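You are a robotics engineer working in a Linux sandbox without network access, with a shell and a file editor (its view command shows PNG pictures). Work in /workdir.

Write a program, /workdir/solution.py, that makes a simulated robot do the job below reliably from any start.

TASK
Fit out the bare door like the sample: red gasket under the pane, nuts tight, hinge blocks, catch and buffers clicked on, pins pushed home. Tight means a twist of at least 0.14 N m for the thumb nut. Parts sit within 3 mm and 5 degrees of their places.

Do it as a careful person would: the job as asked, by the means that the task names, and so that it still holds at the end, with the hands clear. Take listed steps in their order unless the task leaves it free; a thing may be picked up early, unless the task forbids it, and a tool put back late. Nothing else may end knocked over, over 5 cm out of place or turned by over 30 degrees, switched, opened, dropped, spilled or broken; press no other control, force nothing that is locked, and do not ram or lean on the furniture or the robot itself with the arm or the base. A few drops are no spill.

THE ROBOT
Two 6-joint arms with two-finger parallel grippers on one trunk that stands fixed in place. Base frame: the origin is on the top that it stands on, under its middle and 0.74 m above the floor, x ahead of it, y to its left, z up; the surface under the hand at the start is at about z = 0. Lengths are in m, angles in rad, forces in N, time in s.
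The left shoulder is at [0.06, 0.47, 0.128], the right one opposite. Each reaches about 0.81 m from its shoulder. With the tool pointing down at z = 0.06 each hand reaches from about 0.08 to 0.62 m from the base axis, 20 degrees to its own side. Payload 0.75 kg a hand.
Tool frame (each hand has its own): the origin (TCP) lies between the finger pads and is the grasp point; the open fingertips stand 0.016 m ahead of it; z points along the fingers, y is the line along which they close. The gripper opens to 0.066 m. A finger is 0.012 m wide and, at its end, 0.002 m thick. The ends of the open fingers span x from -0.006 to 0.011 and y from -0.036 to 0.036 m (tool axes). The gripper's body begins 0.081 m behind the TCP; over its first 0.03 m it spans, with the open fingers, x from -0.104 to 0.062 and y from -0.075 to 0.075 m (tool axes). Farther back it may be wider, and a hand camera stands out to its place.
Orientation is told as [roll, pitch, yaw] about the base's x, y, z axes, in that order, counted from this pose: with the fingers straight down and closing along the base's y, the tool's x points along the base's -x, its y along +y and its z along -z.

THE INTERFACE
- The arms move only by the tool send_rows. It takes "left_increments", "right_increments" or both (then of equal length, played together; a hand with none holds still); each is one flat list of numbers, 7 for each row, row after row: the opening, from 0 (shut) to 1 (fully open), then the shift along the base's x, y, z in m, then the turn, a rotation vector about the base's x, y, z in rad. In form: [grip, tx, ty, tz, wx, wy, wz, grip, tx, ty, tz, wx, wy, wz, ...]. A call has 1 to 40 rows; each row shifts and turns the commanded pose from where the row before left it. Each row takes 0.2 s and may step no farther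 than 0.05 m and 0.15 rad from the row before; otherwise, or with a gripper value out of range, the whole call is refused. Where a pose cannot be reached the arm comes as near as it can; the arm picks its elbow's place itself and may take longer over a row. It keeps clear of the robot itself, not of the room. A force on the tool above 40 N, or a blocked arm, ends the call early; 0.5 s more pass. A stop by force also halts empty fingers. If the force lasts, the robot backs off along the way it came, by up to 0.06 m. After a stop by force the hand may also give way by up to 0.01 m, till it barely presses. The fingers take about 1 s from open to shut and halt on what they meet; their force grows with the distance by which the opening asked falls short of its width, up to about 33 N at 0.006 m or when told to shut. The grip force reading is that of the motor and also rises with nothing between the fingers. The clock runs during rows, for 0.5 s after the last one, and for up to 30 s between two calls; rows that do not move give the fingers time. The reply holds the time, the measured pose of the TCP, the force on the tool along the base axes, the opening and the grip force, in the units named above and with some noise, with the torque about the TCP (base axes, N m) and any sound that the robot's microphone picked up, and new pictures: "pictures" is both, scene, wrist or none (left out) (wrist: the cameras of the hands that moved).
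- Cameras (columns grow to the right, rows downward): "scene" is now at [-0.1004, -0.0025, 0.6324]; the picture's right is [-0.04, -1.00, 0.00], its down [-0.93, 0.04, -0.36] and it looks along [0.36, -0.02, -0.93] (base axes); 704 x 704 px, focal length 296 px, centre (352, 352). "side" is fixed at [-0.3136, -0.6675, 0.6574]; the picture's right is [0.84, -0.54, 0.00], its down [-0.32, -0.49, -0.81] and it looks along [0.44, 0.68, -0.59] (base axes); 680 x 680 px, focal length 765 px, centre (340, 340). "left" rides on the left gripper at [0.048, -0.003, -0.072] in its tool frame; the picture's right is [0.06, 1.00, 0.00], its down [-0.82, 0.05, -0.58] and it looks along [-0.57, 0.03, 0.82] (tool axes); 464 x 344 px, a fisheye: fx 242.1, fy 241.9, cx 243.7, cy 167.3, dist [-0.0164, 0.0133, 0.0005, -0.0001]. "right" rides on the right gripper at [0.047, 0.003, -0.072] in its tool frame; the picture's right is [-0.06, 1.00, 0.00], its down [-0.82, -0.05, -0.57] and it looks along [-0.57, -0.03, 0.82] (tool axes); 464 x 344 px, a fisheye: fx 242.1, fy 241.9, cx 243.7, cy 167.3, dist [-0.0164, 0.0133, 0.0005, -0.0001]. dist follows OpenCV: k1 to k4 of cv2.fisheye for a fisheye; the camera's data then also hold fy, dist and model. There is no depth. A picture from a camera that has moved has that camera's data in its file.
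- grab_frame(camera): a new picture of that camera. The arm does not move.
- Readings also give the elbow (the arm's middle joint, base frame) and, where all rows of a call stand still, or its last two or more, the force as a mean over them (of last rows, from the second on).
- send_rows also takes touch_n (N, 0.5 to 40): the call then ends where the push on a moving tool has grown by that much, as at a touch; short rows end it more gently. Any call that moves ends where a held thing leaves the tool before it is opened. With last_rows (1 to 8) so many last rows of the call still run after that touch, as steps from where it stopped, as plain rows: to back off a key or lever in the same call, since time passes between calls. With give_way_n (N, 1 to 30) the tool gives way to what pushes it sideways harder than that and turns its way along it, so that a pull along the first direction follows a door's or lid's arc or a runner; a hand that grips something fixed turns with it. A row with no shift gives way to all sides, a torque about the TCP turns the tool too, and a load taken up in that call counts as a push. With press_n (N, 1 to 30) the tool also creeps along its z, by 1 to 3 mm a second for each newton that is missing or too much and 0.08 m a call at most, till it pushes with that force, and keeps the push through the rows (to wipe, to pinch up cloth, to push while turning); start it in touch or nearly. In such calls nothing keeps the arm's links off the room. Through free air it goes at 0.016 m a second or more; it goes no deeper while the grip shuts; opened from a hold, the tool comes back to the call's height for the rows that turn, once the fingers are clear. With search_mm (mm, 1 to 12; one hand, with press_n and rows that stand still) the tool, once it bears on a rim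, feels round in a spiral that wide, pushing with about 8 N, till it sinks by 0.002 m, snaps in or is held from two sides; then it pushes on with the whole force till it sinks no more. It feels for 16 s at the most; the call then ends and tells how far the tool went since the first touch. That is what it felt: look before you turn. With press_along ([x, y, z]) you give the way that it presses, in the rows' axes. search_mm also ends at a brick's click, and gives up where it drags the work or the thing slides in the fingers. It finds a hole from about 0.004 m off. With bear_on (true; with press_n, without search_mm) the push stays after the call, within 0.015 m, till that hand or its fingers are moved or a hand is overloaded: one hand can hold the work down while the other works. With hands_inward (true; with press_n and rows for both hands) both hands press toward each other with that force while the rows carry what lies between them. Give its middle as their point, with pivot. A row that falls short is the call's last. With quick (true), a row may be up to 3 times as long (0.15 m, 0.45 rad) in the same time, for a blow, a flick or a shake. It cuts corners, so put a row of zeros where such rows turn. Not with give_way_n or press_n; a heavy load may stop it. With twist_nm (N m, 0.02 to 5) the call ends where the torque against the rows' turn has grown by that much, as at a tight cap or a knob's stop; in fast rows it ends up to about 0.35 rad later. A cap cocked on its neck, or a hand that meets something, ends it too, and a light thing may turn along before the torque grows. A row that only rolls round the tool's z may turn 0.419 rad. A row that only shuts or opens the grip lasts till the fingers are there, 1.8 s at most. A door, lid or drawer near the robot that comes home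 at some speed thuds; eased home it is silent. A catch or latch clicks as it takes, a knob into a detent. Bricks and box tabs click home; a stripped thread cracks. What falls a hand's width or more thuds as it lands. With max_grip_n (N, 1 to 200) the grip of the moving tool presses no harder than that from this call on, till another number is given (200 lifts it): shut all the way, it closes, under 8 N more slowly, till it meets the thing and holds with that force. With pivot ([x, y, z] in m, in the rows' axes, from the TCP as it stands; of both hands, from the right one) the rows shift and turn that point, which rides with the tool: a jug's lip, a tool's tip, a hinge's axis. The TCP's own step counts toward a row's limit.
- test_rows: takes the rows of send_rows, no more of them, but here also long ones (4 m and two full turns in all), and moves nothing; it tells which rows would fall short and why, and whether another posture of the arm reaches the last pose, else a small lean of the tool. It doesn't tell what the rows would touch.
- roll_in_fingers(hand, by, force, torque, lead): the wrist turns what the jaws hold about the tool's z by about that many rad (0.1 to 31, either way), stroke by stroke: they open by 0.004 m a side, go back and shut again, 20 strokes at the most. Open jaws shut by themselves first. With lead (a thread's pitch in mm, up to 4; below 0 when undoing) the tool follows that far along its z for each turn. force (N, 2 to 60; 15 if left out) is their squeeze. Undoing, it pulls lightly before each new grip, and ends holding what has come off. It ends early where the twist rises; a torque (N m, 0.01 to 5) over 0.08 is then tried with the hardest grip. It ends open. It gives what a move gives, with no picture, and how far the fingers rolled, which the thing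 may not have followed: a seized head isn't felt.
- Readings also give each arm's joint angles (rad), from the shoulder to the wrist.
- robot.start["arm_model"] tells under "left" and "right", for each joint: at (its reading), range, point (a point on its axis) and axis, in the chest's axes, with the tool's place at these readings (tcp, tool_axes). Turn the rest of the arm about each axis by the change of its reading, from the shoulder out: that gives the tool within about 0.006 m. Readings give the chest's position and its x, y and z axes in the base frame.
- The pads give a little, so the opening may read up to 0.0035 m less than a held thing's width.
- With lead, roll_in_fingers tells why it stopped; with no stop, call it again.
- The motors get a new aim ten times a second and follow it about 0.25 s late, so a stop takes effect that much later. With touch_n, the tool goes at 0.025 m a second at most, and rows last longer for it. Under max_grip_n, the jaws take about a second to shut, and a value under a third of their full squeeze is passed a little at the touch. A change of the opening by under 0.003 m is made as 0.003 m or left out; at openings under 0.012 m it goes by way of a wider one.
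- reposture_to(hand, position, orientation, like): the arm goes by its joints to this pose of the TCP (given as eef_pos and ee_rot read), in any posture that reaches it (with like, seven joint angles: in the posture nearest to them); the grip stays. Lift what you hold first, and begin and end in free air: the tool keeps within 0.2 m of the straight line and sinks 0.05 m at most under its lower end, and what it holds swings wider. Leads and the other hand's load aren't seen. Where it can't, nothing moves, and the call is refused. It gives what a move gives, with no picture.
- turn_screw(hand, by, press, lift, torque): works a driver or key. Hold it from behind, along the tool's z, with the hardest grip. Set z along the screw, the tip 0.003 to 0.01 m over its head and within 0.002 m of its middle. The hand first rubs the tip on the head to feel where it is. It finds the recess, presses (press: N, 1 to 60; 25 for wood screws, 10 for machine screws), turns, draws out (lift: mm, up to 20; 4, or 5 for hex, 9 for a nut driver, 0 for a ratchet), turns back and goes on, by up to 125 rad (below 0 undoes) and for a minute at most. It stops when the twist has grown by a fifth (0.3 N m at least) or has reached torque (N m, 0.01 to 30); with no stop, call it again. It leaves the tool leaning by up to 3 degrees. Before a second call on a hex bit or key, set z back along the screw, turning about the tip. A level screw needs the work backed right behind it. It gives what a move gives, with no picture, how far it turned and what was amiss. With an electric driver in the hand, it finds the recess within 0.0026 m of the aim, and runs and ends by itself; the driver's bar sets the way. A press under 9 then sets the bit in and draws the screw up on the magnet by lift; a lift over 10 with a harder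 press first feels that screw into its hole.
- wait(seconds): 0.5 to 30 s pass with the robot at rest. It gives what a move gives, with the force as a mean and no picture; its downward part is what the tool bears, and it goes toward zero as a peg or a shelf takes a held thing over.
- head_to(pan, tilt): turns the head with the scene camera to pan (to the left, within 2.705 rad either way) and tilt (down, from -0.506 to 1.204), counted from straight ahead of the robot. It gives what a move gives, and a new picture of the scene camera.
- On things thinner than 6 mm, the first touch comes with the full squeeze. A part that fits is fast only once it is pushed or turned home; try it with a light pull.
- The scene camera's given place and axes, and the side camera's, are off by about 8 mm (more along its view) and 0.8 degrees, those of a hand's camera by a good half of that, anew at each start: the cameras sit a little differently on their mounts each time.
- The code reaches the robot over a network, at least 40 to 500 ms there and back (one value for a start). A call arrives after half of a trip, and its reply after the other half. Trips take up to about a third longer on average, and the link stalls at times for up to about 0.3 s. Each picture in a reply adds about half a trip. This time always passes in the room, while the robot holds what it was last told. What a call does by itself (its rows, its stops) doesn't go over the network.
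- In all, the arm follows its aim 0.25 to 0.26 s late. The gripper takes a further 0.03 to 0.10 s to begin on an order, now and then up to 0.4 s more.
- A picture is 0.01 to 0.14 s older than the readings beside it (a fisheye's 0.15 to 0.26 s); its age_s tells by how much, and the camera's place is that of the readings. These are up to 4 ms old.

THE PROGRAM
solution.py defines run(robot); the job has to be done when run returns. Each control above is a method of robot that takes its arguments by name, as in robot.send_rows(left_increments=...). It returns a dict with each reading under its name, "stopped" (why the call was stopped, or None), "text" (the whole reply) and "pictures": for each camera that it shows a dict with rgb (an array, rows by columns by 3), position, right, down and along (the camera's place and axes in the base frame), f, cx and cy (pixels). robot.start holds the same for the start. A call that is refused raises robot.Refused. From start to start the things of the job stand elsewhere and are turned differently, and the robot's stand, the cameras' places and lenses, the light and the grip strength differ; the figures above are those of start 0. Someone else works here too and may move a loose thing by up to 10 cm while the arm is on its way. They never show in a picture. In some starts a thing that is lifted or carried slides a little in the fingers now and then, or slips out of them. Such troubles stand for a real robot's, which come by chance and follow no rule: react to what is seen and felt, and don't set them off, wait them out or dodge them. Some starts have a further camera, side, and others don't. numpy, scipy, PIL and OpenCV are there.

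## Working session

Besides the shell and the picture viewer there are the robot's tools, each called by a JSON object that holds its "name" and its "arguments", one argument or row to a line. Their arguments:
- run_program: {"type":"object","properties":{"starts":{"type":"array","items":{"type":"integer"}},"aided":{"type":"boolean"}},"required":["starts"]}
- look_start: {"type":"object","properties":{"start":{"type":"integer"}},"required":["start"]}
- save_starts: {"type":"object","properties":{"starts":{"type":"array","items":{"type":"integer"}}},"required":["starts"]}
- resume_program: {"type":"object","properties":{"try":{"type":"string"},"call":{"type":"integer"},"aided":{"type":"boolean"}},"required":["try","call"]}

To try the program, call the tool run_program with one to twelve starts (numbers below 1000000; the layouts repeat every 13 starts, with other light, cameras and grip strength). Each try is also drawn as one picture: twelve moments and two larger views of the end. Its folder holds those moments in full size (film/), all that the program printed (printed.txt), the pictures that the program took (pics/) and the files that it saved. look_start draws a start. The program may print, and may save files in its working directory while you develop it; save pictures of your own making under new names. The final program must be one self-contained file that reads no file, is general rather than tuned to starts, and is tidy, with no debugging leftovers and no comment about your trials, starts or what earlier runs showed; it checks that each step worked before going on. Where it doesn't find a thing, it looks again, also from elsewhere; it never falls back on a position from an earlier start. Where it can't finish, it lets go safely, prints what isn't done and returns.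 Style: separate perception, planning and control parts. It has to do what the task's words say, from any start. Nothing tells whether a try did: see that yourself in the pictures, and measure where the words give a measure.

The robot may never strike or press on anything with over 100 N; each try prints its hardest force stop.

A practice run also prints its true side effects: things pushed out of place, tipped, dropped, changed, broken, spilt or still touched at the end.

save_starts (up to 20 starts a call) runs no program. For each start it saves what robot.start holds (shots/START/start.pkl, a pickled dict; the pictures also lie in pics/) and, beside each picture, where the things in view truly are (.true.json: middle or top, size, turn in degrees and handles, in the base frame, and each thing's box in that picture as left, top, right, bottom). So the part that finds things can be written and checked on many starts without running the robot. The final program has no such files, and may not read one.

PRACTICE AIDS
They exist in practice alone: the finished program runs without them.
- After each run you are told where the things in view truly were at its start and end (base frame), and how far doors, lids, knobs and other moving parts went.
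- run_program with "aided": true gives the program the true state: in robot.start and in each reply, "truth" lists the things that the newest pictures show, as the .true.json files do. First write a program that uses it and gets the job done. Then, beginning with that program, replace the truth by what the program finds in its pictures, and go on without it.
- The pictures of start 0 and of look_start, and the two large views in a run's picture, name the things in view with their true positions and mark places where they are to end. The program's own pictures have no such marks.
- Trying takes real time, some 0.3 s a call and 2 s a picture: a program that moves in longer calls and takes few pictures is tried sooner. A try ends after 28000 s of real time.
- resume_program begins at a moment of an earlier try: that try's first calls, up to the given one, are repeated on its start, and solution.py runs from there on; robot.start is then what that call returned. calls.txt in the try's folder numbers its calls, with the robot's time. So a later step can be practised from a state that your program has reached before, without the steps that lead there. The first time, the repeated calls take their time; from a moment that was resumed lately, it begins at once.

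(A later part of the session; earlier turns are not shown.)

```bash
cd /workdir; cat src/50_control.py src/60_skills.py
```

```text
# ======================================================================================================
# Control: the arms
# ======================================================================================================

class Arm:
    """Brings one hand to true poses: it takes up the joints' play and corrects by the readings."""

    PLAY = 1e-3 * np.array([4.2, 11.7, 7.5, 1.5, 1.5, 5.4])
    SAG = 1e-3 * np.array([0, -14, -12, 0, 0, 0])
    FINE = [1, 3, 4, 5]     # the joints that make small moves well; the others move in jerks
    STILL = np.zeros(6)

    def __init__(self, rig, side):
        self.rig, self.side, self.calibration = rig, side, rig.calibration
        self.chain = rig.calibration.chains[side]
        self.joints, self.slack, self.opening = None, np.zeros(6), FULL_OPENING
        self.grasp = self.held = None   # how it holds a part, and that part's pose in the tool frame
        self.read(rig.robot.start)

    def read(self, reply):
        near = np.array(reply[self.side + "_joint angles"])[Chain.MOVING]
        joints = self.chain.solve(read_pose(reply, self.side), near)
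        if self.joints is not None and np.abs(joints - self.joints).max() > 0.002:
            self.calibration.travelled(self.side, joints - self.joints)
        self.joints, self.width = joints, reply[self.side + "_grip_width"]
        self.force = np.array(reply[self.side + "_contact_force"])
        self.torque = np.array(reply[self.side + "_ft_torque"])

    @property
    def pose(self):
        return self.calibration.tool(self.side, self.joints)

    def joints_for(self, goal):
        offset = goal[:3, 3] - self.chain.shoulder
        heading, mirror = np.arctan2(offset[1], offset[0]), self.chain.axes[0, 2]
        near = np.array([mirror * heading, 0.2, 1.5, 0, 1.4, mirror * wrap(heading - yaw_of(goal @ FINGERS_DOWN))])
        return self.calibration.joints_for(self.side, goal, near)

    def between(self, first, last, step, turn_step=0.12):
        """Joint readings along a level arc about the shoulder, without the first."""
        poses = [self.chain.pose(joints) for joints in (first, last)]
        x, y, z = np.transpose([pose[:3, 3] - self.chain.shoulder for pose in poses])
        polar = np.array([np.hypot(x, y), np.arctan2(y, x), z]).T
        change = last - first
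        turn = abs(change[0] - change[5]) + abs(change[3]) + abs(change[1] + change[2] + change[4])
        count = int(np.ceil(max(length(gap(*poses)[:3]) / step, turn / min(turn_step, 8 * step), 1)))
        path = []
        for share in np.arange(1, count) / count:
            radius, heading, height = polar[0] + share * (polar[1] - polar[0])
            place = self.chain.shoulder + [radius * np.cos(heading), radius * np.sin(heading), height]
            joints = first + share * change
            path.append(self.chain.solve(frame(place, self.chain.pose(joints)[:3, :3]), joints))
        return path + [last]

    def path(self, goals, step, turn_step=0.12):
        path = [self.joints]
        for goal in goals:
            path += self.between(path[-1], self.joints_for(goal), step, turn_step)
        return path[1:]

    def rows_along(self, path):
        """The rows that lead the joints along the path, and the slack that each leaves in them."""
        joints, slack = self.joints, self.slack
        pose, rows, slacks = self.chain.pose(joints + slack + self.SAG), [], []
        for target in path:
            slack = np.clip(slack + self.PLAY * (target - joints) / 4e-4, -self.PLAY, self.PLAY)
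            joints, command = target, self.chain.pose(target + slack + self.SAG)
            twist = gap(pose, command)
            pieces = int(max(length(twist[:3]) / 0.049, length(twist[3:]) / 0.148)) + 1
            rows += [twist / pieces] * pieces
            slacks += [slack] * pieces
            pose = command
        return rows, slacks

    def increments(self, rows, opening):
        share = np.clip(opening / FULL_OPENING, 0, 1)
        return {self.side + "_increments": [float(value) for row in rows for value in (share, *row)]}

    def can_follow(self, goals, opening):
        """Whether the arm gets through these poses without meeting its limits or the robot."""
        poses = [self.chain.pose(joints) for joints in [self.joints] + self.path(goals, 0.09, 0.6)]
        rows = [gap(a, b) for a, b in zip(poses, poses[1:])]
        try:
            return "fall short" not in self.rig.robot.test_rows(**self.increments(rows, opening))["text"]
        except self.rig.robot.Refused:
            return False

    def send(self, rows, **options):
        return self.rig.call("send_rows", **self.increments(rows, self.opening), **options)

    def follow(self, path, still=0, pictures=None):
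        rows, slacks = self.rows_along(path)
        rows = rows + [self.STILL] * still
        for first in range(0, len(rows), 40):
            last = first + 40 >= len(rows)
            reply = self.send(rows[first:first + 40], **({"pictures": pictures} if pictures and last else {}))
            self.slack = slacks[:first + 40][-1]
            if reply["stopped"]:
                raise Trouble(f"the {self.side} hand was stopped: {reply['stopped']}")
        return reply

    def move(self, *goals, step=0.035, **options):
        return self.follow(self.path(goals, step), **options)

    def miss(self, goal, point=(0, 0, TIP)):
        """How far a point of the tool is from where the goal has it, and the turn that is missing."""
        return np.r_[apply(goal, point) - apply(self.pose, point), gap(self.pose, goal)[3:]]

    def fine_turns(self, shift, yaw, point):
        """The turns of the fine joints that shift a point of the tool and turn it about the upright; the lean caused."""
        pose, jacobian = self.chain.walk(self.joints)
        rates = np.vstack([jacobian[:3] + np.cross(jacobian[3:].T, pose[:3, :3] @ point).T, jacobian[5]])
        change = np.zeros(6)
        change[self.FINE] = np.linalg.solve(rates[:, self.FINE], np.r_[shift, yaw])
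        return change, jacobian[3:5] @ change

    def aim(self, goal, point, back):
        """Stand off the goal by a small shift, so that the fine joints alone can bring the point there."""
        for _ in range(3):
            off = self.joints_for(goal) + self.fine_turns(back, 0, point)[0]
            self.follow(self.between(self.joints, off, 0.01), still=1)
            miss = self.miss(goal, point)
            lean = miss[3:5] - self.fine_turns(miss[:3], miss[5], point)[1]
            if length(lean) < 0.012 and length(miss[:3] + back) < 0.6 * length(back):
                return

    def steer(self, point, *goals):
        """Bring a point of the tool through nearby goals with the fine joints alone."""
        path = [self.joints]
        for goal in goals:
            miss = self.miss(goal, point)
            joints = self.joints + self.fine_turns(miss[:3], miss[5], point)[0]
            count = int(np.abs(joints - path[-1])[[1, 4]].max() / 0.009) + 1
            path += list(np.linspace(path[-1], joints, count + 1)[1:])
        return self.follow(path[1:], still=1)

    def press(self, force, along=-UP, rows=8, **options):
        """Creep along a direction until the hand pushes with this force."""
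        return self.send([self.STILL] * rows, press_n=force, press_along=[float(x) for x in along], **options)

    def grip(self, opening):
        self.opening = opening
        return self.send([self.STILL])

    def view(self, reply=None):
        """What the hand's camera shows, in a reply or now."""
        reply = reply or self.rig.robot.grab_frame(camera=self.side)
        view = View(reply["pictures"][self.side])
        view.pose = self.calibration.camera(self.side, self.joints)
        view.clear = finger_cover(view, self.calibration.mount(self.side), self.width)
        return view

    def look(self, *goals, **options):
        return self.view(self.move(*goals, still=2, pictures="wrist", **options))

    @property
    def parking(self):
        side = np.sign(self.chain.shoulder[1])
        return hand_pose(0.30, 0.62 * side, 0.2, 0.5 * side)

    def park(self):
        """Lift the hand and take it out of the way of the other hand and of the head's camera."""
        here, side = self.pose, np.sign(self.chain.shoulder[1])
        if length(gap(here, self.parking)[:3]) > 0.05:
            beside = [frame((0.2, 0.24 * side, 0.18), here[:3, :3])] if here[1, 3] * side < 0.2 else []
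            self.move(hover(here, max(here[2, 3], 0.11)), *beside, self.parking, step=0.045)


class Rig:
    """The robot, with all that is known of where its hands and the door are."""

    def __init__(self, robot):
        self.robot = robot
        self.calibration = Calibration(robot.start)
        self.arms = [Arm(self, side) for side in ("right", "left")]
        self.sounds, self.done = [], []

    def other(self, arm):
        return self.arms[1 - self.arms.index(arm)]

    def call(self, control, **arguments):
        reply = getattr(self.robot, control)(**arguments)
        for arm in self.arms:
            arm.read(reply)
        if reply.get("heard"):
            self.sounds.append(reply["heard"])
        return reply


# ======================================================================================================
# Control: looking about
# ======================================================================================================

class Lookout:
    """Takes the cameras to where they see the door and the parts."""

    # Places (ahead, to the arm's side, up) and turns from which a hand learns where it truly is.
    TOUR = ((0, 0.05, 0.10, -1.4), (-0.02, 0.03, 0.11, -2.8), (0, 0.07, 0.08, 1.3), (0.03, 0.09, 0.07, 0),
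            (-0.02, 0.04, 0.07, -0.7))

    def __init__(self, rig):
        self.rig, self.calibration = rig, rig.calibration
        for arm in rig.arms:
            arm.park()
        picture = self.scene()
        self.door_from_scene(View(picture))
        for arm in rig.arms:
            self.tour(arm)
        self.bench = Bench(picture, self.calibration.door)

    def scene(self):
        return self.rig.robot.grab_frame(camera="scene")["pictures"]["scene"]

    def door_from_scene(self, view):
        door, score = search_door(view, (0.2, 0), (0.2, 0.25), np.radians(np.arange(-180, 0, 3)))
        note('scene door', score, door[:2, 3] * 1e3, np.degrees(yaw_of(door)))  #DEV
        self.calibration.assume(self.calibration.DOOR, door, 0.01, 0.06)

    def over_door(self, arm, ahead, aside, height, yaw):
        side, shoulder = np.sign(arm.chain.shoulder[1]), arm.chain.shoulder[:2]
        offset = self.calibration.door[:2, 3] + [ahead, side * aside] - shoulder
        return hand_pose(*(shoulder + unit(offset) * min(length(offset), 0.53)), height, side * yaw)

    def tour(self, arm):
        view = arm.look(self.over_door(arm, 0, 0.04, 0.15, 0))
        self.calibration.learn_fingers(view, arm.side, arm.width)
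        view.pose = self.calibration.camera(arm.side, arm.joints)
        if not self.search_door(arm, view):
            self.find_door(arm)
        for place in self.TOUR:
            goal = self.over_door(arm, *place)
            if arm.can_follow([goal], arm.opening):
                self.see_door(arm, arm.look(goal), (16, 8, 4, 3))
        arm.park()

    def see_door(self, arm, view, reaches=(8, 4, 3)):
        """Sharpen the door's pose from a hand's picture. False if the door is not where it was."""
        before = inverse(self.calibration.door) @ arm.pose  #DEV
        open_view = view.without(arm.grasp.kind, arm.pose @ arm.held) if arm.grasp else view
        fit = self.calibration.learn_door(open_view, arm.side, arm.joints, reaches)
        note('  door', 'ok' if fit else 'REJECTED', fs(self.calibration.last), gap(before, inverse(self.calibration.door) @ arm.pose) * 1e3)  #DEV
        view.pose = self.calibration.camera(arm.side, arm.joints)
        return fit is not None

    def search_door(self, arm, view):
        door = self.calibration.door
        seen, score = search_door(view, door[:2, 3], (0.06, 0.06), yaw_of(door) + np.radians(np.arange(-16, 17, 2)))
        note('  search door %.2f' % score, gap(door, seen) * 1e3)  #DEV
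        if score < 0.15:
            return False
        self.calibration.learn_roughly(arm.side, arm.joints, seen)
        view.pose = self.calibration.camera(arm.side, arm.joints)
        return self.see_door(arm, view, (16, 8, 4, 3))

    def find_door(self, arm):
        """Look for the door anew from above; if need be, with the head's camera first."""
        for attempt, yaw in enumerate((0, -0.8, 0.5)):
            if attempt:
                arm.park()
                self.door_from_scene(View(self.scene()))
            self.calibration.doubt(self.calibration.DOOR, 0.02, 0.12)
            if self.search_door(arm, arm.look(hover(arm.pose, max(arm.pose[2, 3], 0.1)),
                                              self.over_door(arm, 0, 0.04, 0.15, yaw))):
                return
        raise Trouble("the door is not to be found")

    def survey(self):
        for arm in self.rig.arms:
            arm.park()
        self.bench.update(self.scene(), self.calibration.door)

    def locate(self, arm, view, part):
        """The part where a hand's picture truly shows it near its supposed pose, or None."""
        kind, calibration = part.kind, self.calibration
        calibration.assume(calibration.PART, part.pose, 0.004, 1e-4 if kind.round else 0.1)
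        fit = calibration.learn_part(view, arm.side, arm.joints, kind, part.ground)
        pose = calibration.place(calibration.PART) @ kind.lying_on(part.ground)
        note('  locate', kind.name, part.ground, fs(fit), gap(part.pose, pose) * 1e3)  #DEV
        view.pose = calibration.camera(arm.side, arm.joints)
        return Part(kind, pose, part.ground) if fit and fit.share > 0.5 else None

    def spot(self, arm, view, kind, near):
        """The loose part of a kind that a hand's picture shows closest to a place, or None."""
        door = self.calibration.door
        grounds = ("mat", "steel", "green") if on_door(door, near, 0.1) else ("mat",)
        parts = spot_parts(view, kind, near[:2], (0.12, 0.12), grounds)
        for part in sorted(parts, key=lambda part: length((part.pose[:3, 3] - near)[:2])):
            place = part.pose[:3, 3]
            seated = any(seat.kind is kind and length(apply(door, seat.place) - place) < 0.015 for seat in self.rig.done)
            if not seated and on_door(door, place) == (part.ground in ("steel", "green")):
                part = self.locate(arm, view, part)
                if part:
                    return part
        return None


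# ======================================================================================================
# Control: handling the parts
# ======================================================================================================

class Lost(Trouble):
    """The part is not where it was thought to be."""


class Fitter:
    """Picks parts up and brings them to their seats."""

    FINGERTIPS = np.array([PAD_X, 0, TIP])
    GASKET_GRIP = 0.045     # the gasket gives way, so it is held by width and not by force

    # Offsets, along and across, at which a part is tried on its guides, one after the other.
    TRIALS = [(0, 0), (0, 0)] + [(radius * np.cos(angle), radius * np.sin(angle))
                                 for radius, count in ((0.0011, 6), (0.002, 7))
                                 for angle in 2 * np.pi * (np.arange(count) * 0.43 + radius)]

    def __init__(self, rig, lookout):
        self.rig, self.lookout, self.calibration = rig, lookout, rig.calibration
        self.stand = lookout.bench.stand

    # ---- picking up ----------------------------------------------------------------------------------

    def close_in(self, arm, part):
        """Bring the open hand over a part, following it if it is moved. Gives the part and the grasp."""
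        kind = part.kind
        for _ in range(4):
            arm.opening, place = FULL_OPENING, part.pose[:3, 3]
            plan = plan_grasp(arm, self.stand, part, height=0.11)
            if not plan:
                raise Trouble(f"the {kind.name} is out of reach")
            view = arm.look(*plan[1])
            part = self.lookout.spot(arm, view, kind, place)
            if not part:
                view = arm.look(self.lookout_pose(arm, place))
                part = self.lookout.spot(arm, view, kind, place)
            if not part:
                raise Lost(f"the {kind.name} is not where it was seen")
            plan = plan_grasp(arm, self.stand, part, view)
            if not plan:
                raise Lost(f"the {kind.name} is out of reach", part)
            grasp, route = plan
            note('  grasp turn %.0f lean %.1f crowd %.2f' % (np.degrees(grasp.turn), grasp.lean, crowding(view, part, grasp)), len(route))  #DEV
            arm.opening = grasp.opening
            above = raised(part.pose @ grasp.tool, max(kind.size[2] - kind.tips + 0.012, 0.025))
            found = self.lookout.locate(arm, arm.look(*route, above), part)
            if found:
                return found, grasp
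        raise Lost(f"the {kind.name} cannot be made out")

    @staticmethod
    def lookout_pose(arm, place):
        """A pose high above a place, as near as the arm gets."""
        offset = place[:2] - arm.chain.shoulder[:2]
        spot = arm.chain.shoulder[:2] + unit(offset) * np.clip(length(offset), 0.18, 0.5)
        spot = unit(spot) * max(length(spot), 0.14)
        return hand_pose(*spot, 0.21, yaw_of(arm.pose @ FINGERS_DOWN))

    def take(self, arm, part):
        self.rig.other(arm).park()
        self.rig.robot.tag = 'take ' + part.kind.name; note('TAKE', arm.side, part.kind.name, part.pose[:3, 3] * 1e3)  #DEV
        part, grasp = self.close_in(arm, part)
        kind, goal = part.kind, part.pose @ grasp.tool
        arm.aim(goal, self.FINGERTIPS, 0.005 * UP)
        arm.steer(self.FINGERTIPS, goal)
        if abs(arm.miss(goal)[2]) > 0.0012:
            arm.steer(self.FINGERTIPS, goal)
        arm.grip(self.GASKET_GRIP if kind is GASKET else 0)
        note('  gripped w %.1f' % (arm.width * 1e3), 'miss', arm.miss(goal) * 1e3, 'F', arm.force)  #DEV
        planned = inverse(grasp.tool)
        arm.held = nudged(planned, gap(planned, inverse(arm.pose) @ part.pose) * [1, 0, 1, 0, 1, 0])
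        if kind.round:
            arm.held = arm.held @ flat(0, 0, 0, grasp.turn)
        arm.grasp = grasp
        self.check_hold(arm, arm.look(raised(arm.pose, 0.015), hover(arm.pose), step=0.02))

    def check_hold(self, arm, view):
        """See that the part is still in the hand, and how it lies there."""
        kind = arm.grasp.kind
        if arm.width < 0.6 * arm.grasp.width and kind is not GASKET:
            arm.grasp = None
            raise Lost(f"the {kind.name} is not in the hand")
        if kind is GASKET:
            kind = replace(kind, size=(kind.size[0], arm.width, kind.size[2]))
        along_pads = np.abs(arm.held[:3, :3].T)
        for slide, tilt, reaches in ((0.001, 0.02, (5, 3, 2)), (0.004, 0.12, (14, 7, 4, 2))):
            spread = np.r_[along_pads @ [slide, 0.0005, slide], along_pads @ [0.01, tilt, 0.02]]
            fit = fit_pose(view, kind, arm.pose @ arm.held, spread, reaches)
            note('  held', fs(fit), fit.values * 1e3 if fit else '', 'w %.1f' % (arm.width * 1e3))  #DEV
            if fit and fit.surprise < 12 and fit.share > 0.6:
                arm.held = arm.held @ nudged(np.eye(4), fit.values)
                return True
        return False

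    # ---- setting down --------------------------------------------------------------------------------

    def goal(self, arm, pose):
        """The tool's pose that has the held part at a pose in the door's frame."""
        return self.calibration.door @ pose @ inverse(arm.held)

    def present(self, arm, seat, short, yaw=None):
        """Bring the part to a shift short of its seat, looking at the door and the part on the way. Gives the seat's pose."""
        self.rig.robot.tag = 'place ' + seat.kind.name; note('PLACE', arm.side, seat)  #DEV
        for _ in range(3):
            plan = plan_seating(arm, self.stand, self.calibration.door, seat, arm.held)
            if not plan:
                raise Trouble(f"the {arm.side} hand cannot bring the {seat}")
            pose = seat.pose(plan[0])
            near = pose @ frame(short)
            if self.glance(arm, *plan[1][:-1], hover(self.goal(arm, near))) and self.glance(arm, self.goal(arm, near)):
                return pose
            self.lookout.find_door(arm)
        raise Trouble("the door cannot be made out")

    def glance(self, arm, *goals):
        view = arm.look(*goals, step=0.03 if len(goals) > 1 else 0.015)
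        seen = self.lookout.see_door(arm, view)
        self.check_hold(arm, view)
        return seen

    def short_of(self, arm, pose):
        """The held part's place in the frame of its seat."""
        return (inverse(self.calibration.door @ pose) @ arm.pose @ arm.held)[:3, 3]

    def enter(self, arm, seat, pose):
        """Lower the part onto its guides, trying beside the spot until it goes in."""
        foot, depth = arm.held[:3, 3], min(seat.entry + 0.0015, 0.009)
        for trial in self.TRIALS:
            rim = self.goal(arm, pose @ frame((*trial, seat.entry)))
            arm.aim(rim, foot, 0.004 * UP)
            arm.steer(foot, raised(rim, 0.003), raised(rim, -depth))
            note('  enter', np.array(trial) * 1e3, 'at', self.short_of(arm, pose) * 1e3, 'tilt', arm.miss(rim)[3:] * 1e3, 'F', arm.force)  #DEV
            if self.short_of(arm, pose)[2] < seat.entry - min(0.42 * seat.entry, 0.0035):
                return
            arm.steer(foot, raised(rim, 0.004 + depth - 0.002))
        raise Trouble(f"the {seat} does not go in")

    def lower(self, arm, pose):
        """Lower the part until it rests."""
        for _ in range(8):
            height = self.short_of(arm, pose)[2]
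            arm.move(self.goal(arm, raised(pose, max(height - 0.007, -0.002))), step=0.003)
            note('  lower', self.short_of(arm, pose) * 1e3, 'F', arm.force)  #DEV
            now = self.short_of(arm, pose)[2]
            if now < 0 or (height - now < 0.001 and height < 0.004):
                return
            if height - now < 0.001 and arm.force[2] > 8:
                break
        raise Trouble(f"the {arm.grasp.kind.name} sticks on its way down")

    def let_go(self, arm, spare=0.008):
        """Open the fingers a little, lift them and look down at the door."""
        opening, arm.grasp = arm.grasp.width + spare, None
        arm.grip(opening)
        view = arm.look(raised(arm.pose, 0.02), hover(arm.pose, 0.09), step=0.012)
        self.calibration.doubt(self.calibration.DOOR, 0.002, 0.015)
        if self.lookout.see_door(arm, view, (16, 8, 4, 3)):
            return view
        self.lookout.find_door(arm)
        return arm.view()

    def check_seat(self, view, seat, pose):
        fit = fit_pose(view, seat.kind, self.calibration.door @ pose, [0.002, 0.002, 0.002, 0.03, 0.03, 0.03], (8, 4, 2))
        note('  SEATED', fs(fit), fit.values * 1e3 if fit else '')  #DEV

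    def lay(self, arm, seat):
        """Lay the gasket, the pane or a glazing bar in."""
        pose = self.present(arm, seat, (0, 0, max(seat.entry + 0.007, STUD_Z + 0.006 - seat.place[2])))
        self.enter(arm, seat, pose)
        self.lower(arm, pose)
        self.calibration.window_open = False
        self.check_seat(self.let_go(arm, 0.005 if seat.kind is GASKET else 0.008), seat, pose)

    def click(self, arm, seat):
        """Press a hinge block, the catch or a buffer on until it snaps."""
        pose = self.present(arm, seat, (0, 0, 0.018))
        self.enter(arm, seat, pose)
        self.rig.sounds.clear()
        for force in (15, 21, 27):
            arm.press(force)
            note('  press', force, self.short_of(arm, pose) * 1e3, 'F', arm.force)  #DEV
            if self.rig.sounds:
                break
        arm.press(1)
        note('  relaxed', self.short_of(arm, pose) * 1e3, 'F', arm.force)  #DEV
        self.check_seat(self.let_go(arm, 0.007), seat, pose)

    def pass_on(self, arm, taker):
        """Lay the part on the pane for the taker. Gives it as it lies there."""
        kind = arm.grasp.kind
        seat = passing_seat(kind, self.calibration.door, (arm, taker))
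        pose = self.present(arm, seat, (0, 0, 0.026))
        self.lower(arm, pose)
        lying = arm.pose @ arm.held
        self.let_go(arm, 0.01)
        return Part(kind, flat(*lying[:2, 3], 0, yaw_of(lying)) @ kind.lying_on("green"), "green")
```

```bash
cd /workdir; cat tools/build.py tools/devtail.py tools/lg.py tools/pics.py /tmp/t5.py; ls exp tools runs; cat exp/e4.py
```

```text
import sys,glob,re
src=''.join(open(f).read() for f in sorted(glob.glob('/workdir/src/*.py')))
clean=''.join(l for l in src.splitlines(True) if not l.rstrip().endswith('#DEV'))
open('/workdir/tools/core.py','w').write(clean)
if len(sys.argv)>1: src+='\n\n'+open('/workdir/tools/devtail.py').read()+''.join('\n\n'+open(f).read() for f in sys.argv[1:])
else: src=clean
open('/workdir/solution.py','w').write(src); compile(src,'solution.py','exec')
# ---------------------------------------------------------------- development only
import os, pickle, time, re, traceback
np.set_printoptions(precision=1, suppress=True, linewidth=200, floatmode='fixed', sign=' ')
START = int(re.search(r'start(\d+)', os.getcwd()).group(1)) if re.search(r'start(\d+)', os.getcwd()) else -1


class Spy:
    """Logs the calls."""
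    def __init__(self, robot):
        self.inner, self.start, self.Refused = robot, robot.start, robot.Refused
        self.count, self.rig, self.t, self.truth, self.tag = 0, None, robot.start.get('t', 0), robot.start.get('truth'), ''
        self.file = open('log.pkl', 'wb'); self.notes = open('notes.txt', 'w')
        self.dump(dict(n=0, name='start', r=self.strip(robot.start)))

    def strip(self, r):
        r = dict(r)
        r['pictures'] = {k: {a: b for a, b in v.items() if a != 'rgb'} for k, v in (r.get('pictures') or {}).items()}
        return r

    def dump(self, e):
        pickle.dump(e, self.file); self.file.flush()

    def note(self, *a):
        print('[%d %.0fs]' % (self.count, self.t), *a, file=self.notes, flush=True)

    def __getattr__(self, name):
        f = getattr(self.inner, name)
        def call(**kw):
            self.count += 1
            pre = None
            if self.rig:
                c = self.rig.calibration
                pre = dict(state=c.state.copy(), cov=c.covariance.astype(np.float64).copy(), window=c.window_open,
                           joints={s: a.joints.copy() for s, a in self.rig.arms.items()},
                           slack={s: a.slack.copy() for s, a in self.rig.arms.items()})
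            try:
                r = f(**kw)
            except self.Refused as e:
                self.note('REFUSED', name, str(e)[:300]); raise
            self.t = r.get('t', self.t)
            if r.get('truth'): self.truth = r['truth']
            self.dump(dict(n=self.count, name=name, kw=kw, r=self.strip(r), pre=pre, tag=self.tag))
            extra = [l for l in r.get('text', '').split('\n') if not re.match(r'(t:|left_|right_|left joints|right joints|chest|head pan|taken|every row|picture|stops so far)', l)]
            if r.get('stopped') or (extra and name != 'test_rows'):
                self.note('  >', name, 'STOP:' + str(r['stopped'])[:200] if r.get('stopped') else '', ' | '.join(extra)[:400])
            return r
        return call


SPY = None
def note(*a): SPY.note(*a)
def fs(f): return 'NONE' if not f else 'sur %.0f share %.2f %s' % (f.surprise, f.share, ' '.join('%d/%d' % x for x in zip(f.support, f.shown) if x[1] or x[0]))
import sys,pickle,glob,os; sys.path.insert(0,'/workdir/tools')
from core import *
np.set_printoptions(precision=1,suppress=True,linewidth=220,floatmode='fixed',sign=' ')
def load(run):
    L=[]; f=open(f'/workdir/runs/{run}/log.pkl','rb')
    while True:
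        try: L.append(pickle.load(f))
        except (EOFError,pickle.UnpicklingError): break
    files=sorted(glob.glob(f'/workdir/runs/{run}/pics/*.png'),key=lambda p:int(os.path.basename(p).split('_')[0]))
    by={}
    for p in files: by.setdefault(os.path.basename(p)[:-4].split('_')[1],[]).append(p)
    cnt={}
    for e in L:
        for k,v in e['r']['pictures'].items():
            i=cnt.get(k,0); cnt[k]=i+1
            v['file']=by[k][i] if i<len(by.get(k,[])) else None
    return L
def pic(e,cam):
    v=dict(e['r']['pictures'][cam]); v['rgb']=cv2.imread(v['file'])[...,::-1]; return v
def start_of(L):
    r=dict(L[0]['r']); r['pictures']={k:pic(L[0],k) for k in r['pictures']}; return r
def joints_of(ch,r,h): return ch.solve(read_pose(r,h),np.array(r[h+'_joint angles'])[Chain.MOVING])
def calib_at(L,i,st=None):
    """calibration as it was before call i+1 (after learning from picture i)"""
    C=Calibration(st or start_of(L)); p=L[min(i+1,len(L)-1)]['pre']; C.state=p['state'].copy(); C.covariance=p['cov'].copy(); C.window_open=p['window']; return C
from lg import *
from mont import mont
import argparse
a=argparse.ArgumentParser(); a.add_argument('items',nargs='+'); a.add_argument('-c',type=int,default=4); a.add_argument('-s',type=float,default=0.9); a.add_argument('-r',type=int,nargs=4); a.add_argument('-g',type=float,default=0.8)
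a=a.parse_args(); ims=[]
for it in a.items:
    run,sel=it.split(':'); L=load(run.replace('_','_start') if 'start' not in run else run)
    want=set()
    for s in sel.split(','):
        lo,_,hi=s.partition('-'); want|=set(range(int(lo),int(hi or lo)+1))
    for e in L:
        if e['n'] in want:
            for k,v in e['r']['pictures'].items():
                im=cv2.imread(v['file']); im=(255*(im/255.)**a.g).astype(np.uint8)
                if k=='scene': im=im[170:514,120:584]
                if a.r: im=im[a.r[1]:a.r[3],a.r[0]:a.r[2]]
                im=cv2.resize(im,None,fx=a.s,fy=a.s,interpolation=cv2.INTER_CUBIC); cv2.putText(im,f"{run}:{e['n']}",(3,im.shape[0]-5),0,0.5,(0,255,255),1); ims.append(im)
mont(ims,'/workdir/view/a.png',min(a.c,len(ims)),1.0)
import pickle,json,glob,time
from core import *
np.set_printoptions(precision=0,suppress=True,linewidth=200)
NAMES={'window gasket':GASKET,'laser window pane':PANE,'glazing bar':BAR,'thumb nut':NUT,'hinge block':BLOCK,'magnetic catch':CATCH,'rubber buffer':BUFFER,'hinge pin':PIN}
for s in range(20):
    st=pickle.load(open(f'shots/{s}/start.pkl','rb'))
    T=json.load(open(glob.glob(f'shots/{s}/pics/*scene.true.json')[0])); T=T if isinstance(T,list) else T.get('things',T)
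    d=T[0]; D=flat(d['centre'][0],d['centre'][1],0,np.radians(d['yaw']))
    t0=time.time(); B=Bench(st['pictures']['scene'],D); o=[]
    for k in KINDS:
        P=[p for p in B.parts if p.kind is k]; tr=np.array([t['centre'][:2] for t in T if NAMES.get(t['name']) is k])
        e=[min([length(p.pose[:2,3]-t) for p in P] or [.999])*1e3 for t in tr]
        o.append('%s %d e%.0f'%(k.name[-4:],len(P),max(e) if e else -1))
    print(s,'%.1fs'%(time.time()-t0),np.array(B.stand)*1e3,' | '.join(o))
exp:
e1.py
e1run.py
e2.py
e3.py
e4.py

runs:
002_start0
003_start0
003_start1
003_start2
004_start0
004_start15
004_start18
004_start25
004_start7
004_start9
005_start0
005_start1
005_start2
005_start3
005_start4
005_start5
006_start0
006_start1
006_start2
006_start4
006_start5
006_start7
007_start0
007_start1
007_start2
007_start3
008_start0
008_start1
008_start2

tools:
__pycache__
build.py
core.py
devtail.py
kin.py
lg.py
mont.py
paintview.py
pics.py
probe.py
vis.py
def run(robot):
    spy=Spy(robot); rig=Rig(spy); spy.rig=rig; note=spy.note; arm=rig.arms['right']; out=[]
    arm.opening=0.55; arm.move(hand_pose(0.2,-0.22,0.12,0),still=2)
    def probe(tag,centre,ang,yaw,z,r0,r1,lean=0):
        d=np.array([np.cos(ang),np.sin(ang)]); rs=np.arange(r0,r1,0.005*np.sign(r1-r0))[:30]
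        poses=[flat(*(centre+d*r),z,yaw)@frame(turn=(0,lean,0))@FINGERS_DOWN for r in rs]
        q=arm.joints_for(poses[0])
        if abs(q[5])>2.95: return
        pre=[arm.chain.pose(j) for j in [arm.joints]+arm.between(arm.joints,q,0.1,0.7)]
        P=pre+poses[1:]; rows=[gap(a,b) for a,b in zip(P,P[1:])][:40]
        t=robot.test_rows(**arm.increments(rows))['text']
        m=re.search(r'rows? (\d+)',t) if 'fall short' in t else None
        k=int(m.group(1))-(len(pre)-1) if m else 99
        rr=rs[k] if 0<=k<len(rs) else -1 if k<0 else 0
        out.append((tag,centre,ang,yaw,z,lean,rr,t)); note(tag,'ang %.0f yaw %.0f z %.3f lean %.1f -> %.3f'%(np.degrees(ang),np.degrees(yaw),z,lean,rr),t[:200] if len(out)%24==1 else '')
    Y=np.radians(np.arange(-180,180,20))
    if START==0:
        for ang in (-90,-45,0):
            for yaw in Y: probe('mast',np.zeros(2),np.radians(ang),yaw,0.018,0.19,0.045)
    elif START==1:
        for ang in (50,90):
            for yaw in Y: probe('base',np.array([0.06,-0.47]),np.radians(ang),yaw,0.018,0.22,0.075)
        for yaw in Y: probe('base',np.array([0.06,-0.47]),np.radians(50),yaw,0.11,0.22,0.075)
    else:
        for yaw in Y: probe('mast',np.zeros(2),np.radians(-60),yaw,0.11,0.19,0.045)
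        for z in (0.018,0.04,0.11): probe('reach',np.array([0.06,-0.47]),np.radians(75),0.5,z,0.5,0.65)
        for lean in (-0.4,0.4):
            for yaw in (-130,50): probe('base',np.array([0.06,-0.47]),np.radians(50),np.radians(yaw),0.018,0.22,0.075,lean)
            for yaw in (-60,120): probe('mast',np.zeros(2),np.radians(-60),np.radians(yaw),0.018,0.19,0.045,lean)
    pickle.dump(out,open('probe.pkl','wb'))
```

View /workdir/start0/pics/000_scene.png

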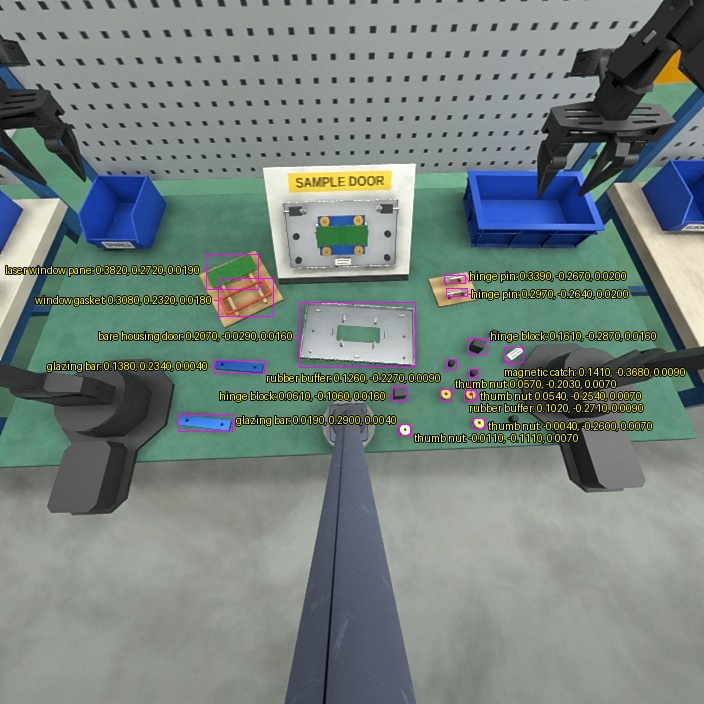

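```bash
cd /workdir; cat exp/e3.py | head -150; echo ------; grep -n "nut\|roll" exp/e2.py | head -40; cat shots/0/pics/*scene.true.json | head -c 2500
```

```text
def run(robot):
    spy=Spy(robot); rig=Rig(spy); spy.rig=rig; note=spy.note
    side=('right','right','left','left')[START%4]; arm=rig.arms[side]; sg=1 if side=='left' else -1
    def offs(*path,still=2,**kw):
        base=arm.base; poses=[arm.chain.pose(base+o) for o in (arm.off,)+path]; arm.off=path[-1]
        r=arm.send([gap(a,b) for a,b in zip(poses,poses[1:])]+[np.zeros(6)]*still,**kw)
        J=arm.chain.walk(arm.joints)[1]; F=np.array(r.get(side+'_mean force',arm.force)); T=np.array(r[side+'_ft_torque'])
        note('off',arm.off*1e3,'dq',(arm.joints-arm.q0)*1e3,'F',F,'T',T*10,'tau',J.T@np.r_[F,T], 'dp',gap(arm.chain.pose(arm.q0),arm.chain.pose(arm.joints))[:3]*1e3)
        return r
    def to(o,n=2,**kw):
        o=np.array(o)*1e-3; return offs(*[arm.off+(o-arm.off)*(k+1)/n for k in range(n)],**kw)
    spots={0:[(0.24,-0.21),(0.09,-0.0)],1:[(0.24,-0.17)],2:[(0.25,0.40),(0.24,0.17)],3:[(0.05,0.16)]}[START%4]
    spots={0:[(0.24,-0.20)],1:[(0.19,0.05)],2:[(0.17,0.0)],3:[(0.18,0.0)]}[START%4]
    for x,y in spots:
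        if START%4: # on the door's floor beside the window
            d=robot.start['truth'][0]; D=flat(d['centre'][0],d['centre'][1],0,np.radians(d['yaw'])); 
            if D[0,1]<0: D=D@flat(0,0,0,np.pi)
            x,y=apply(D,[0.085*(1 if START%4==3 else -1 if START%4==2 else 0.95),-0.02,0])[:2]
        arm.opening=0; arm.move(hand_pose(x,y,0.12,0)); arm.move(hand_pose(x,y,0.035,0),still=2)
        arm.base=arm.joints+arm.slack+arm.SAG; arm.off=np.zeros(6); arm.q0=arm.joints.copy()
        r=length(arm.pose[:2,3]-arm.chain.shoulder[:2]); note('radius',r,arm.joints)
        for k in range(1,16):
            to([0,k*3/r,0,0,0,0],1)
            if arm.force[2]>6: break
        arm.base=arm.base+arm.off; arm.off=np.zeros(6); arm.q0=arm.joints.copy(); note('contact')
        for o in ([0,15,0,0,0,0],[0,15,20,0,0,0],[0,15,40,0,0,0],[0,30,40,0,0,0],[0,30,60,0,0,0],[0,30,60,0,25,0],[0,30,60,0,-25,0],[0,30,60,0,0,0],[0,30,60,25,0,0],[0,30,60,-25,0,0],[0,30,60,0,0,0],
                  [20,30,60,0,0,0],[-20,30,60,0,0,0],[0,30,60,0,0,0],[0,30,60,0,0,60],[0,30,60,0,0,0],[0,30,30,0,0,0],[0,15,15,0,0,0],[0,0,0,0,0,0],[0,-20,0,0,0,0],[0,-40,0,0,0,0],[0,0,0,0,0,0]): to(o)
        note('press_n'); offs(arm.off,still=10,press_n=20); offs(arm.off,still=3); offs(arm.off,still=7,press_n=1); offs(arm.off,still=3); to([0,-40,0,0,0,0]); to([0,0,0,0,0,0])
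        note('press_n give way'); offs(arm.off,still=10,press_n=20,give_way_n=1); offs(arm.off,still=7,press_n=1); to([0,-40,0,0,0,0]); to([0,0,0,0,0,0])
        note('bear_on'); offs(arm.off,still=10,press_n=20,bear_on=True); offs(arm.off,still=3); to([0,-40,0,0,0,0]); to([0,-80,0,0,0,0]); to([0,-120,0,0,0,0])
------
1:NAMES={'window gasket':GASKET,'laser window pane':PANE,'glazing bar':BAR,'thumb nut':NUT,'hinge block':BLOCK,'magnetic catch':CATCH,'rubber buffer':BUFFER,'hinge pin':PIN}
94:        r=rig.call('roll_in_fingers',hand=arm.side,by=12.6,lead=lead,torque=0.2,force=20); say(arm,goal,pt,'rolled'); arm.view()
125:    def nut():
128:    if START in (0,1,2): attempt(left); attempt(nut)
{"time_s": 0.0, "things": [{"name": "bare housing door", "centre": [0.207, -0.029, 0.016], "size": [0.25, 0.14, 0.032], "yaw": -96.0, "tilt": 0, "foot_top_z": [0.0, 0.032], "box": [299, 302, 415, 367]}, {"name": "window gasket", "centre": [0.308, 0.232, 0.018], "size": [0.116, 0.052, 0.004], "yaw": -62.0, "tilt": 0, "foot_top_z": [0.016, 0.02], "box": [218, 278, 273, 316]}, {"name": "laser window pane", "centre": [0.382, 0.272, 0.019], "size": [0.116, 0.052, 0.006], "yaw": -62.0, "tilt": 0, "foot_top_z": [0.016, 0.022], "box": [206, 254, 258, 289]}, {"name": "glazing bar", "centre": [0.019, 0.29, 0.004], "size": [0.104, 0.02, 0.008], "yaw": -99.0, "tilt": 0, "foot_top_z": [0.0, 0.008], "box": [178, 415, 232, 431]}, {"name": "glazing bar", "centre": [0.138, 0.234, 0.004], "size": [0.104, 0.02, 0.008], "yaw": -97.0, "tilt": 0, "foot_top_z": [0.0, 0.008], "box": [214, 360, 264, 373]}, {"name": "hinge pin", "centre": [0.297, -0.264, 0.02], "size": [0.012, 0.012, 0.05], "yaw": 106.0, "tilt": 90, "foot_top_z": [0.014, 0.026], "box": [446, 288, 467, 296]}, {"name": "hinge pin", "centre": [0.339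, -0.267, 0.02], "size": [0.012, 0.012, 0.05], "yaw": 94.0, "tilt": 90, "foot_top_z": [0.014, 0.026], "box": [444, 275, 465, 283]}, {"name": "thumb nut", "centre": [-0.011, -0.111, 0.007], "size": [0.02, 0.02, 0.014], "yaw": -58.0, "tilt": 0, "foot_top_z": [0.0, 0.014], "box": [399, 424, 410, 435]}, {"name": "thumb nut", "centre": [0.054, -0.254, 0.007], "size": [0.02, 0.02, 0.014], "yaw": -83.0, "tilt": 0, "foot_top_z": [0.0, 0.014], "box": [464, 390, 476, 400]}, {"name": "thumb nut", "centre": [0.057, -0.203, 0.007], "size": [0.02, 0.02, 0.014], "yaw": -127.0, "tilt": 0, "foot_top_z": [0.0, 0.014], "box": [440, 389, 451, 400]}, {"name": "thumb nut", "centre": [-0.004, -0.26, 0.007], "size": [0.02, 0.02, 0.014], "yaw": -123.0, "tilt": 0, "foot_top_z": [0.0, 0.014], "box": [473, 418, 484, 429]}, {"name": "hinge block", "centre": [0.061, -0.106, 0.016], "size": [0.024, 0.018, 0.033], "yaw": -89.0, "tilt": 0, "foot_top_z": [0.0, 0.033], "box": [392, 387, 407, 400]}, {"name": "hinge block", "centre": [0.161, -0.287, 0.016], "size": [0.024, 0.018, 0.033], "yaw": -116.0, "tilt": 0, "foot_top_z": [0.0, 0.033], "box": [468, 338, 486, 354]}, {"name": "magnetic catch", "centre": [0.141, -0.368, 0.009], "size": [0.036, 0.014, 0.018], "yaw": -59.0, "tilt": 0, "foot_top_z": [0.0, 0.018], "box": [504, 347, 523, 362]}, {"name": "rubber buffer", "centre": [0.126, -0.227, 0.009], "size": [
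```

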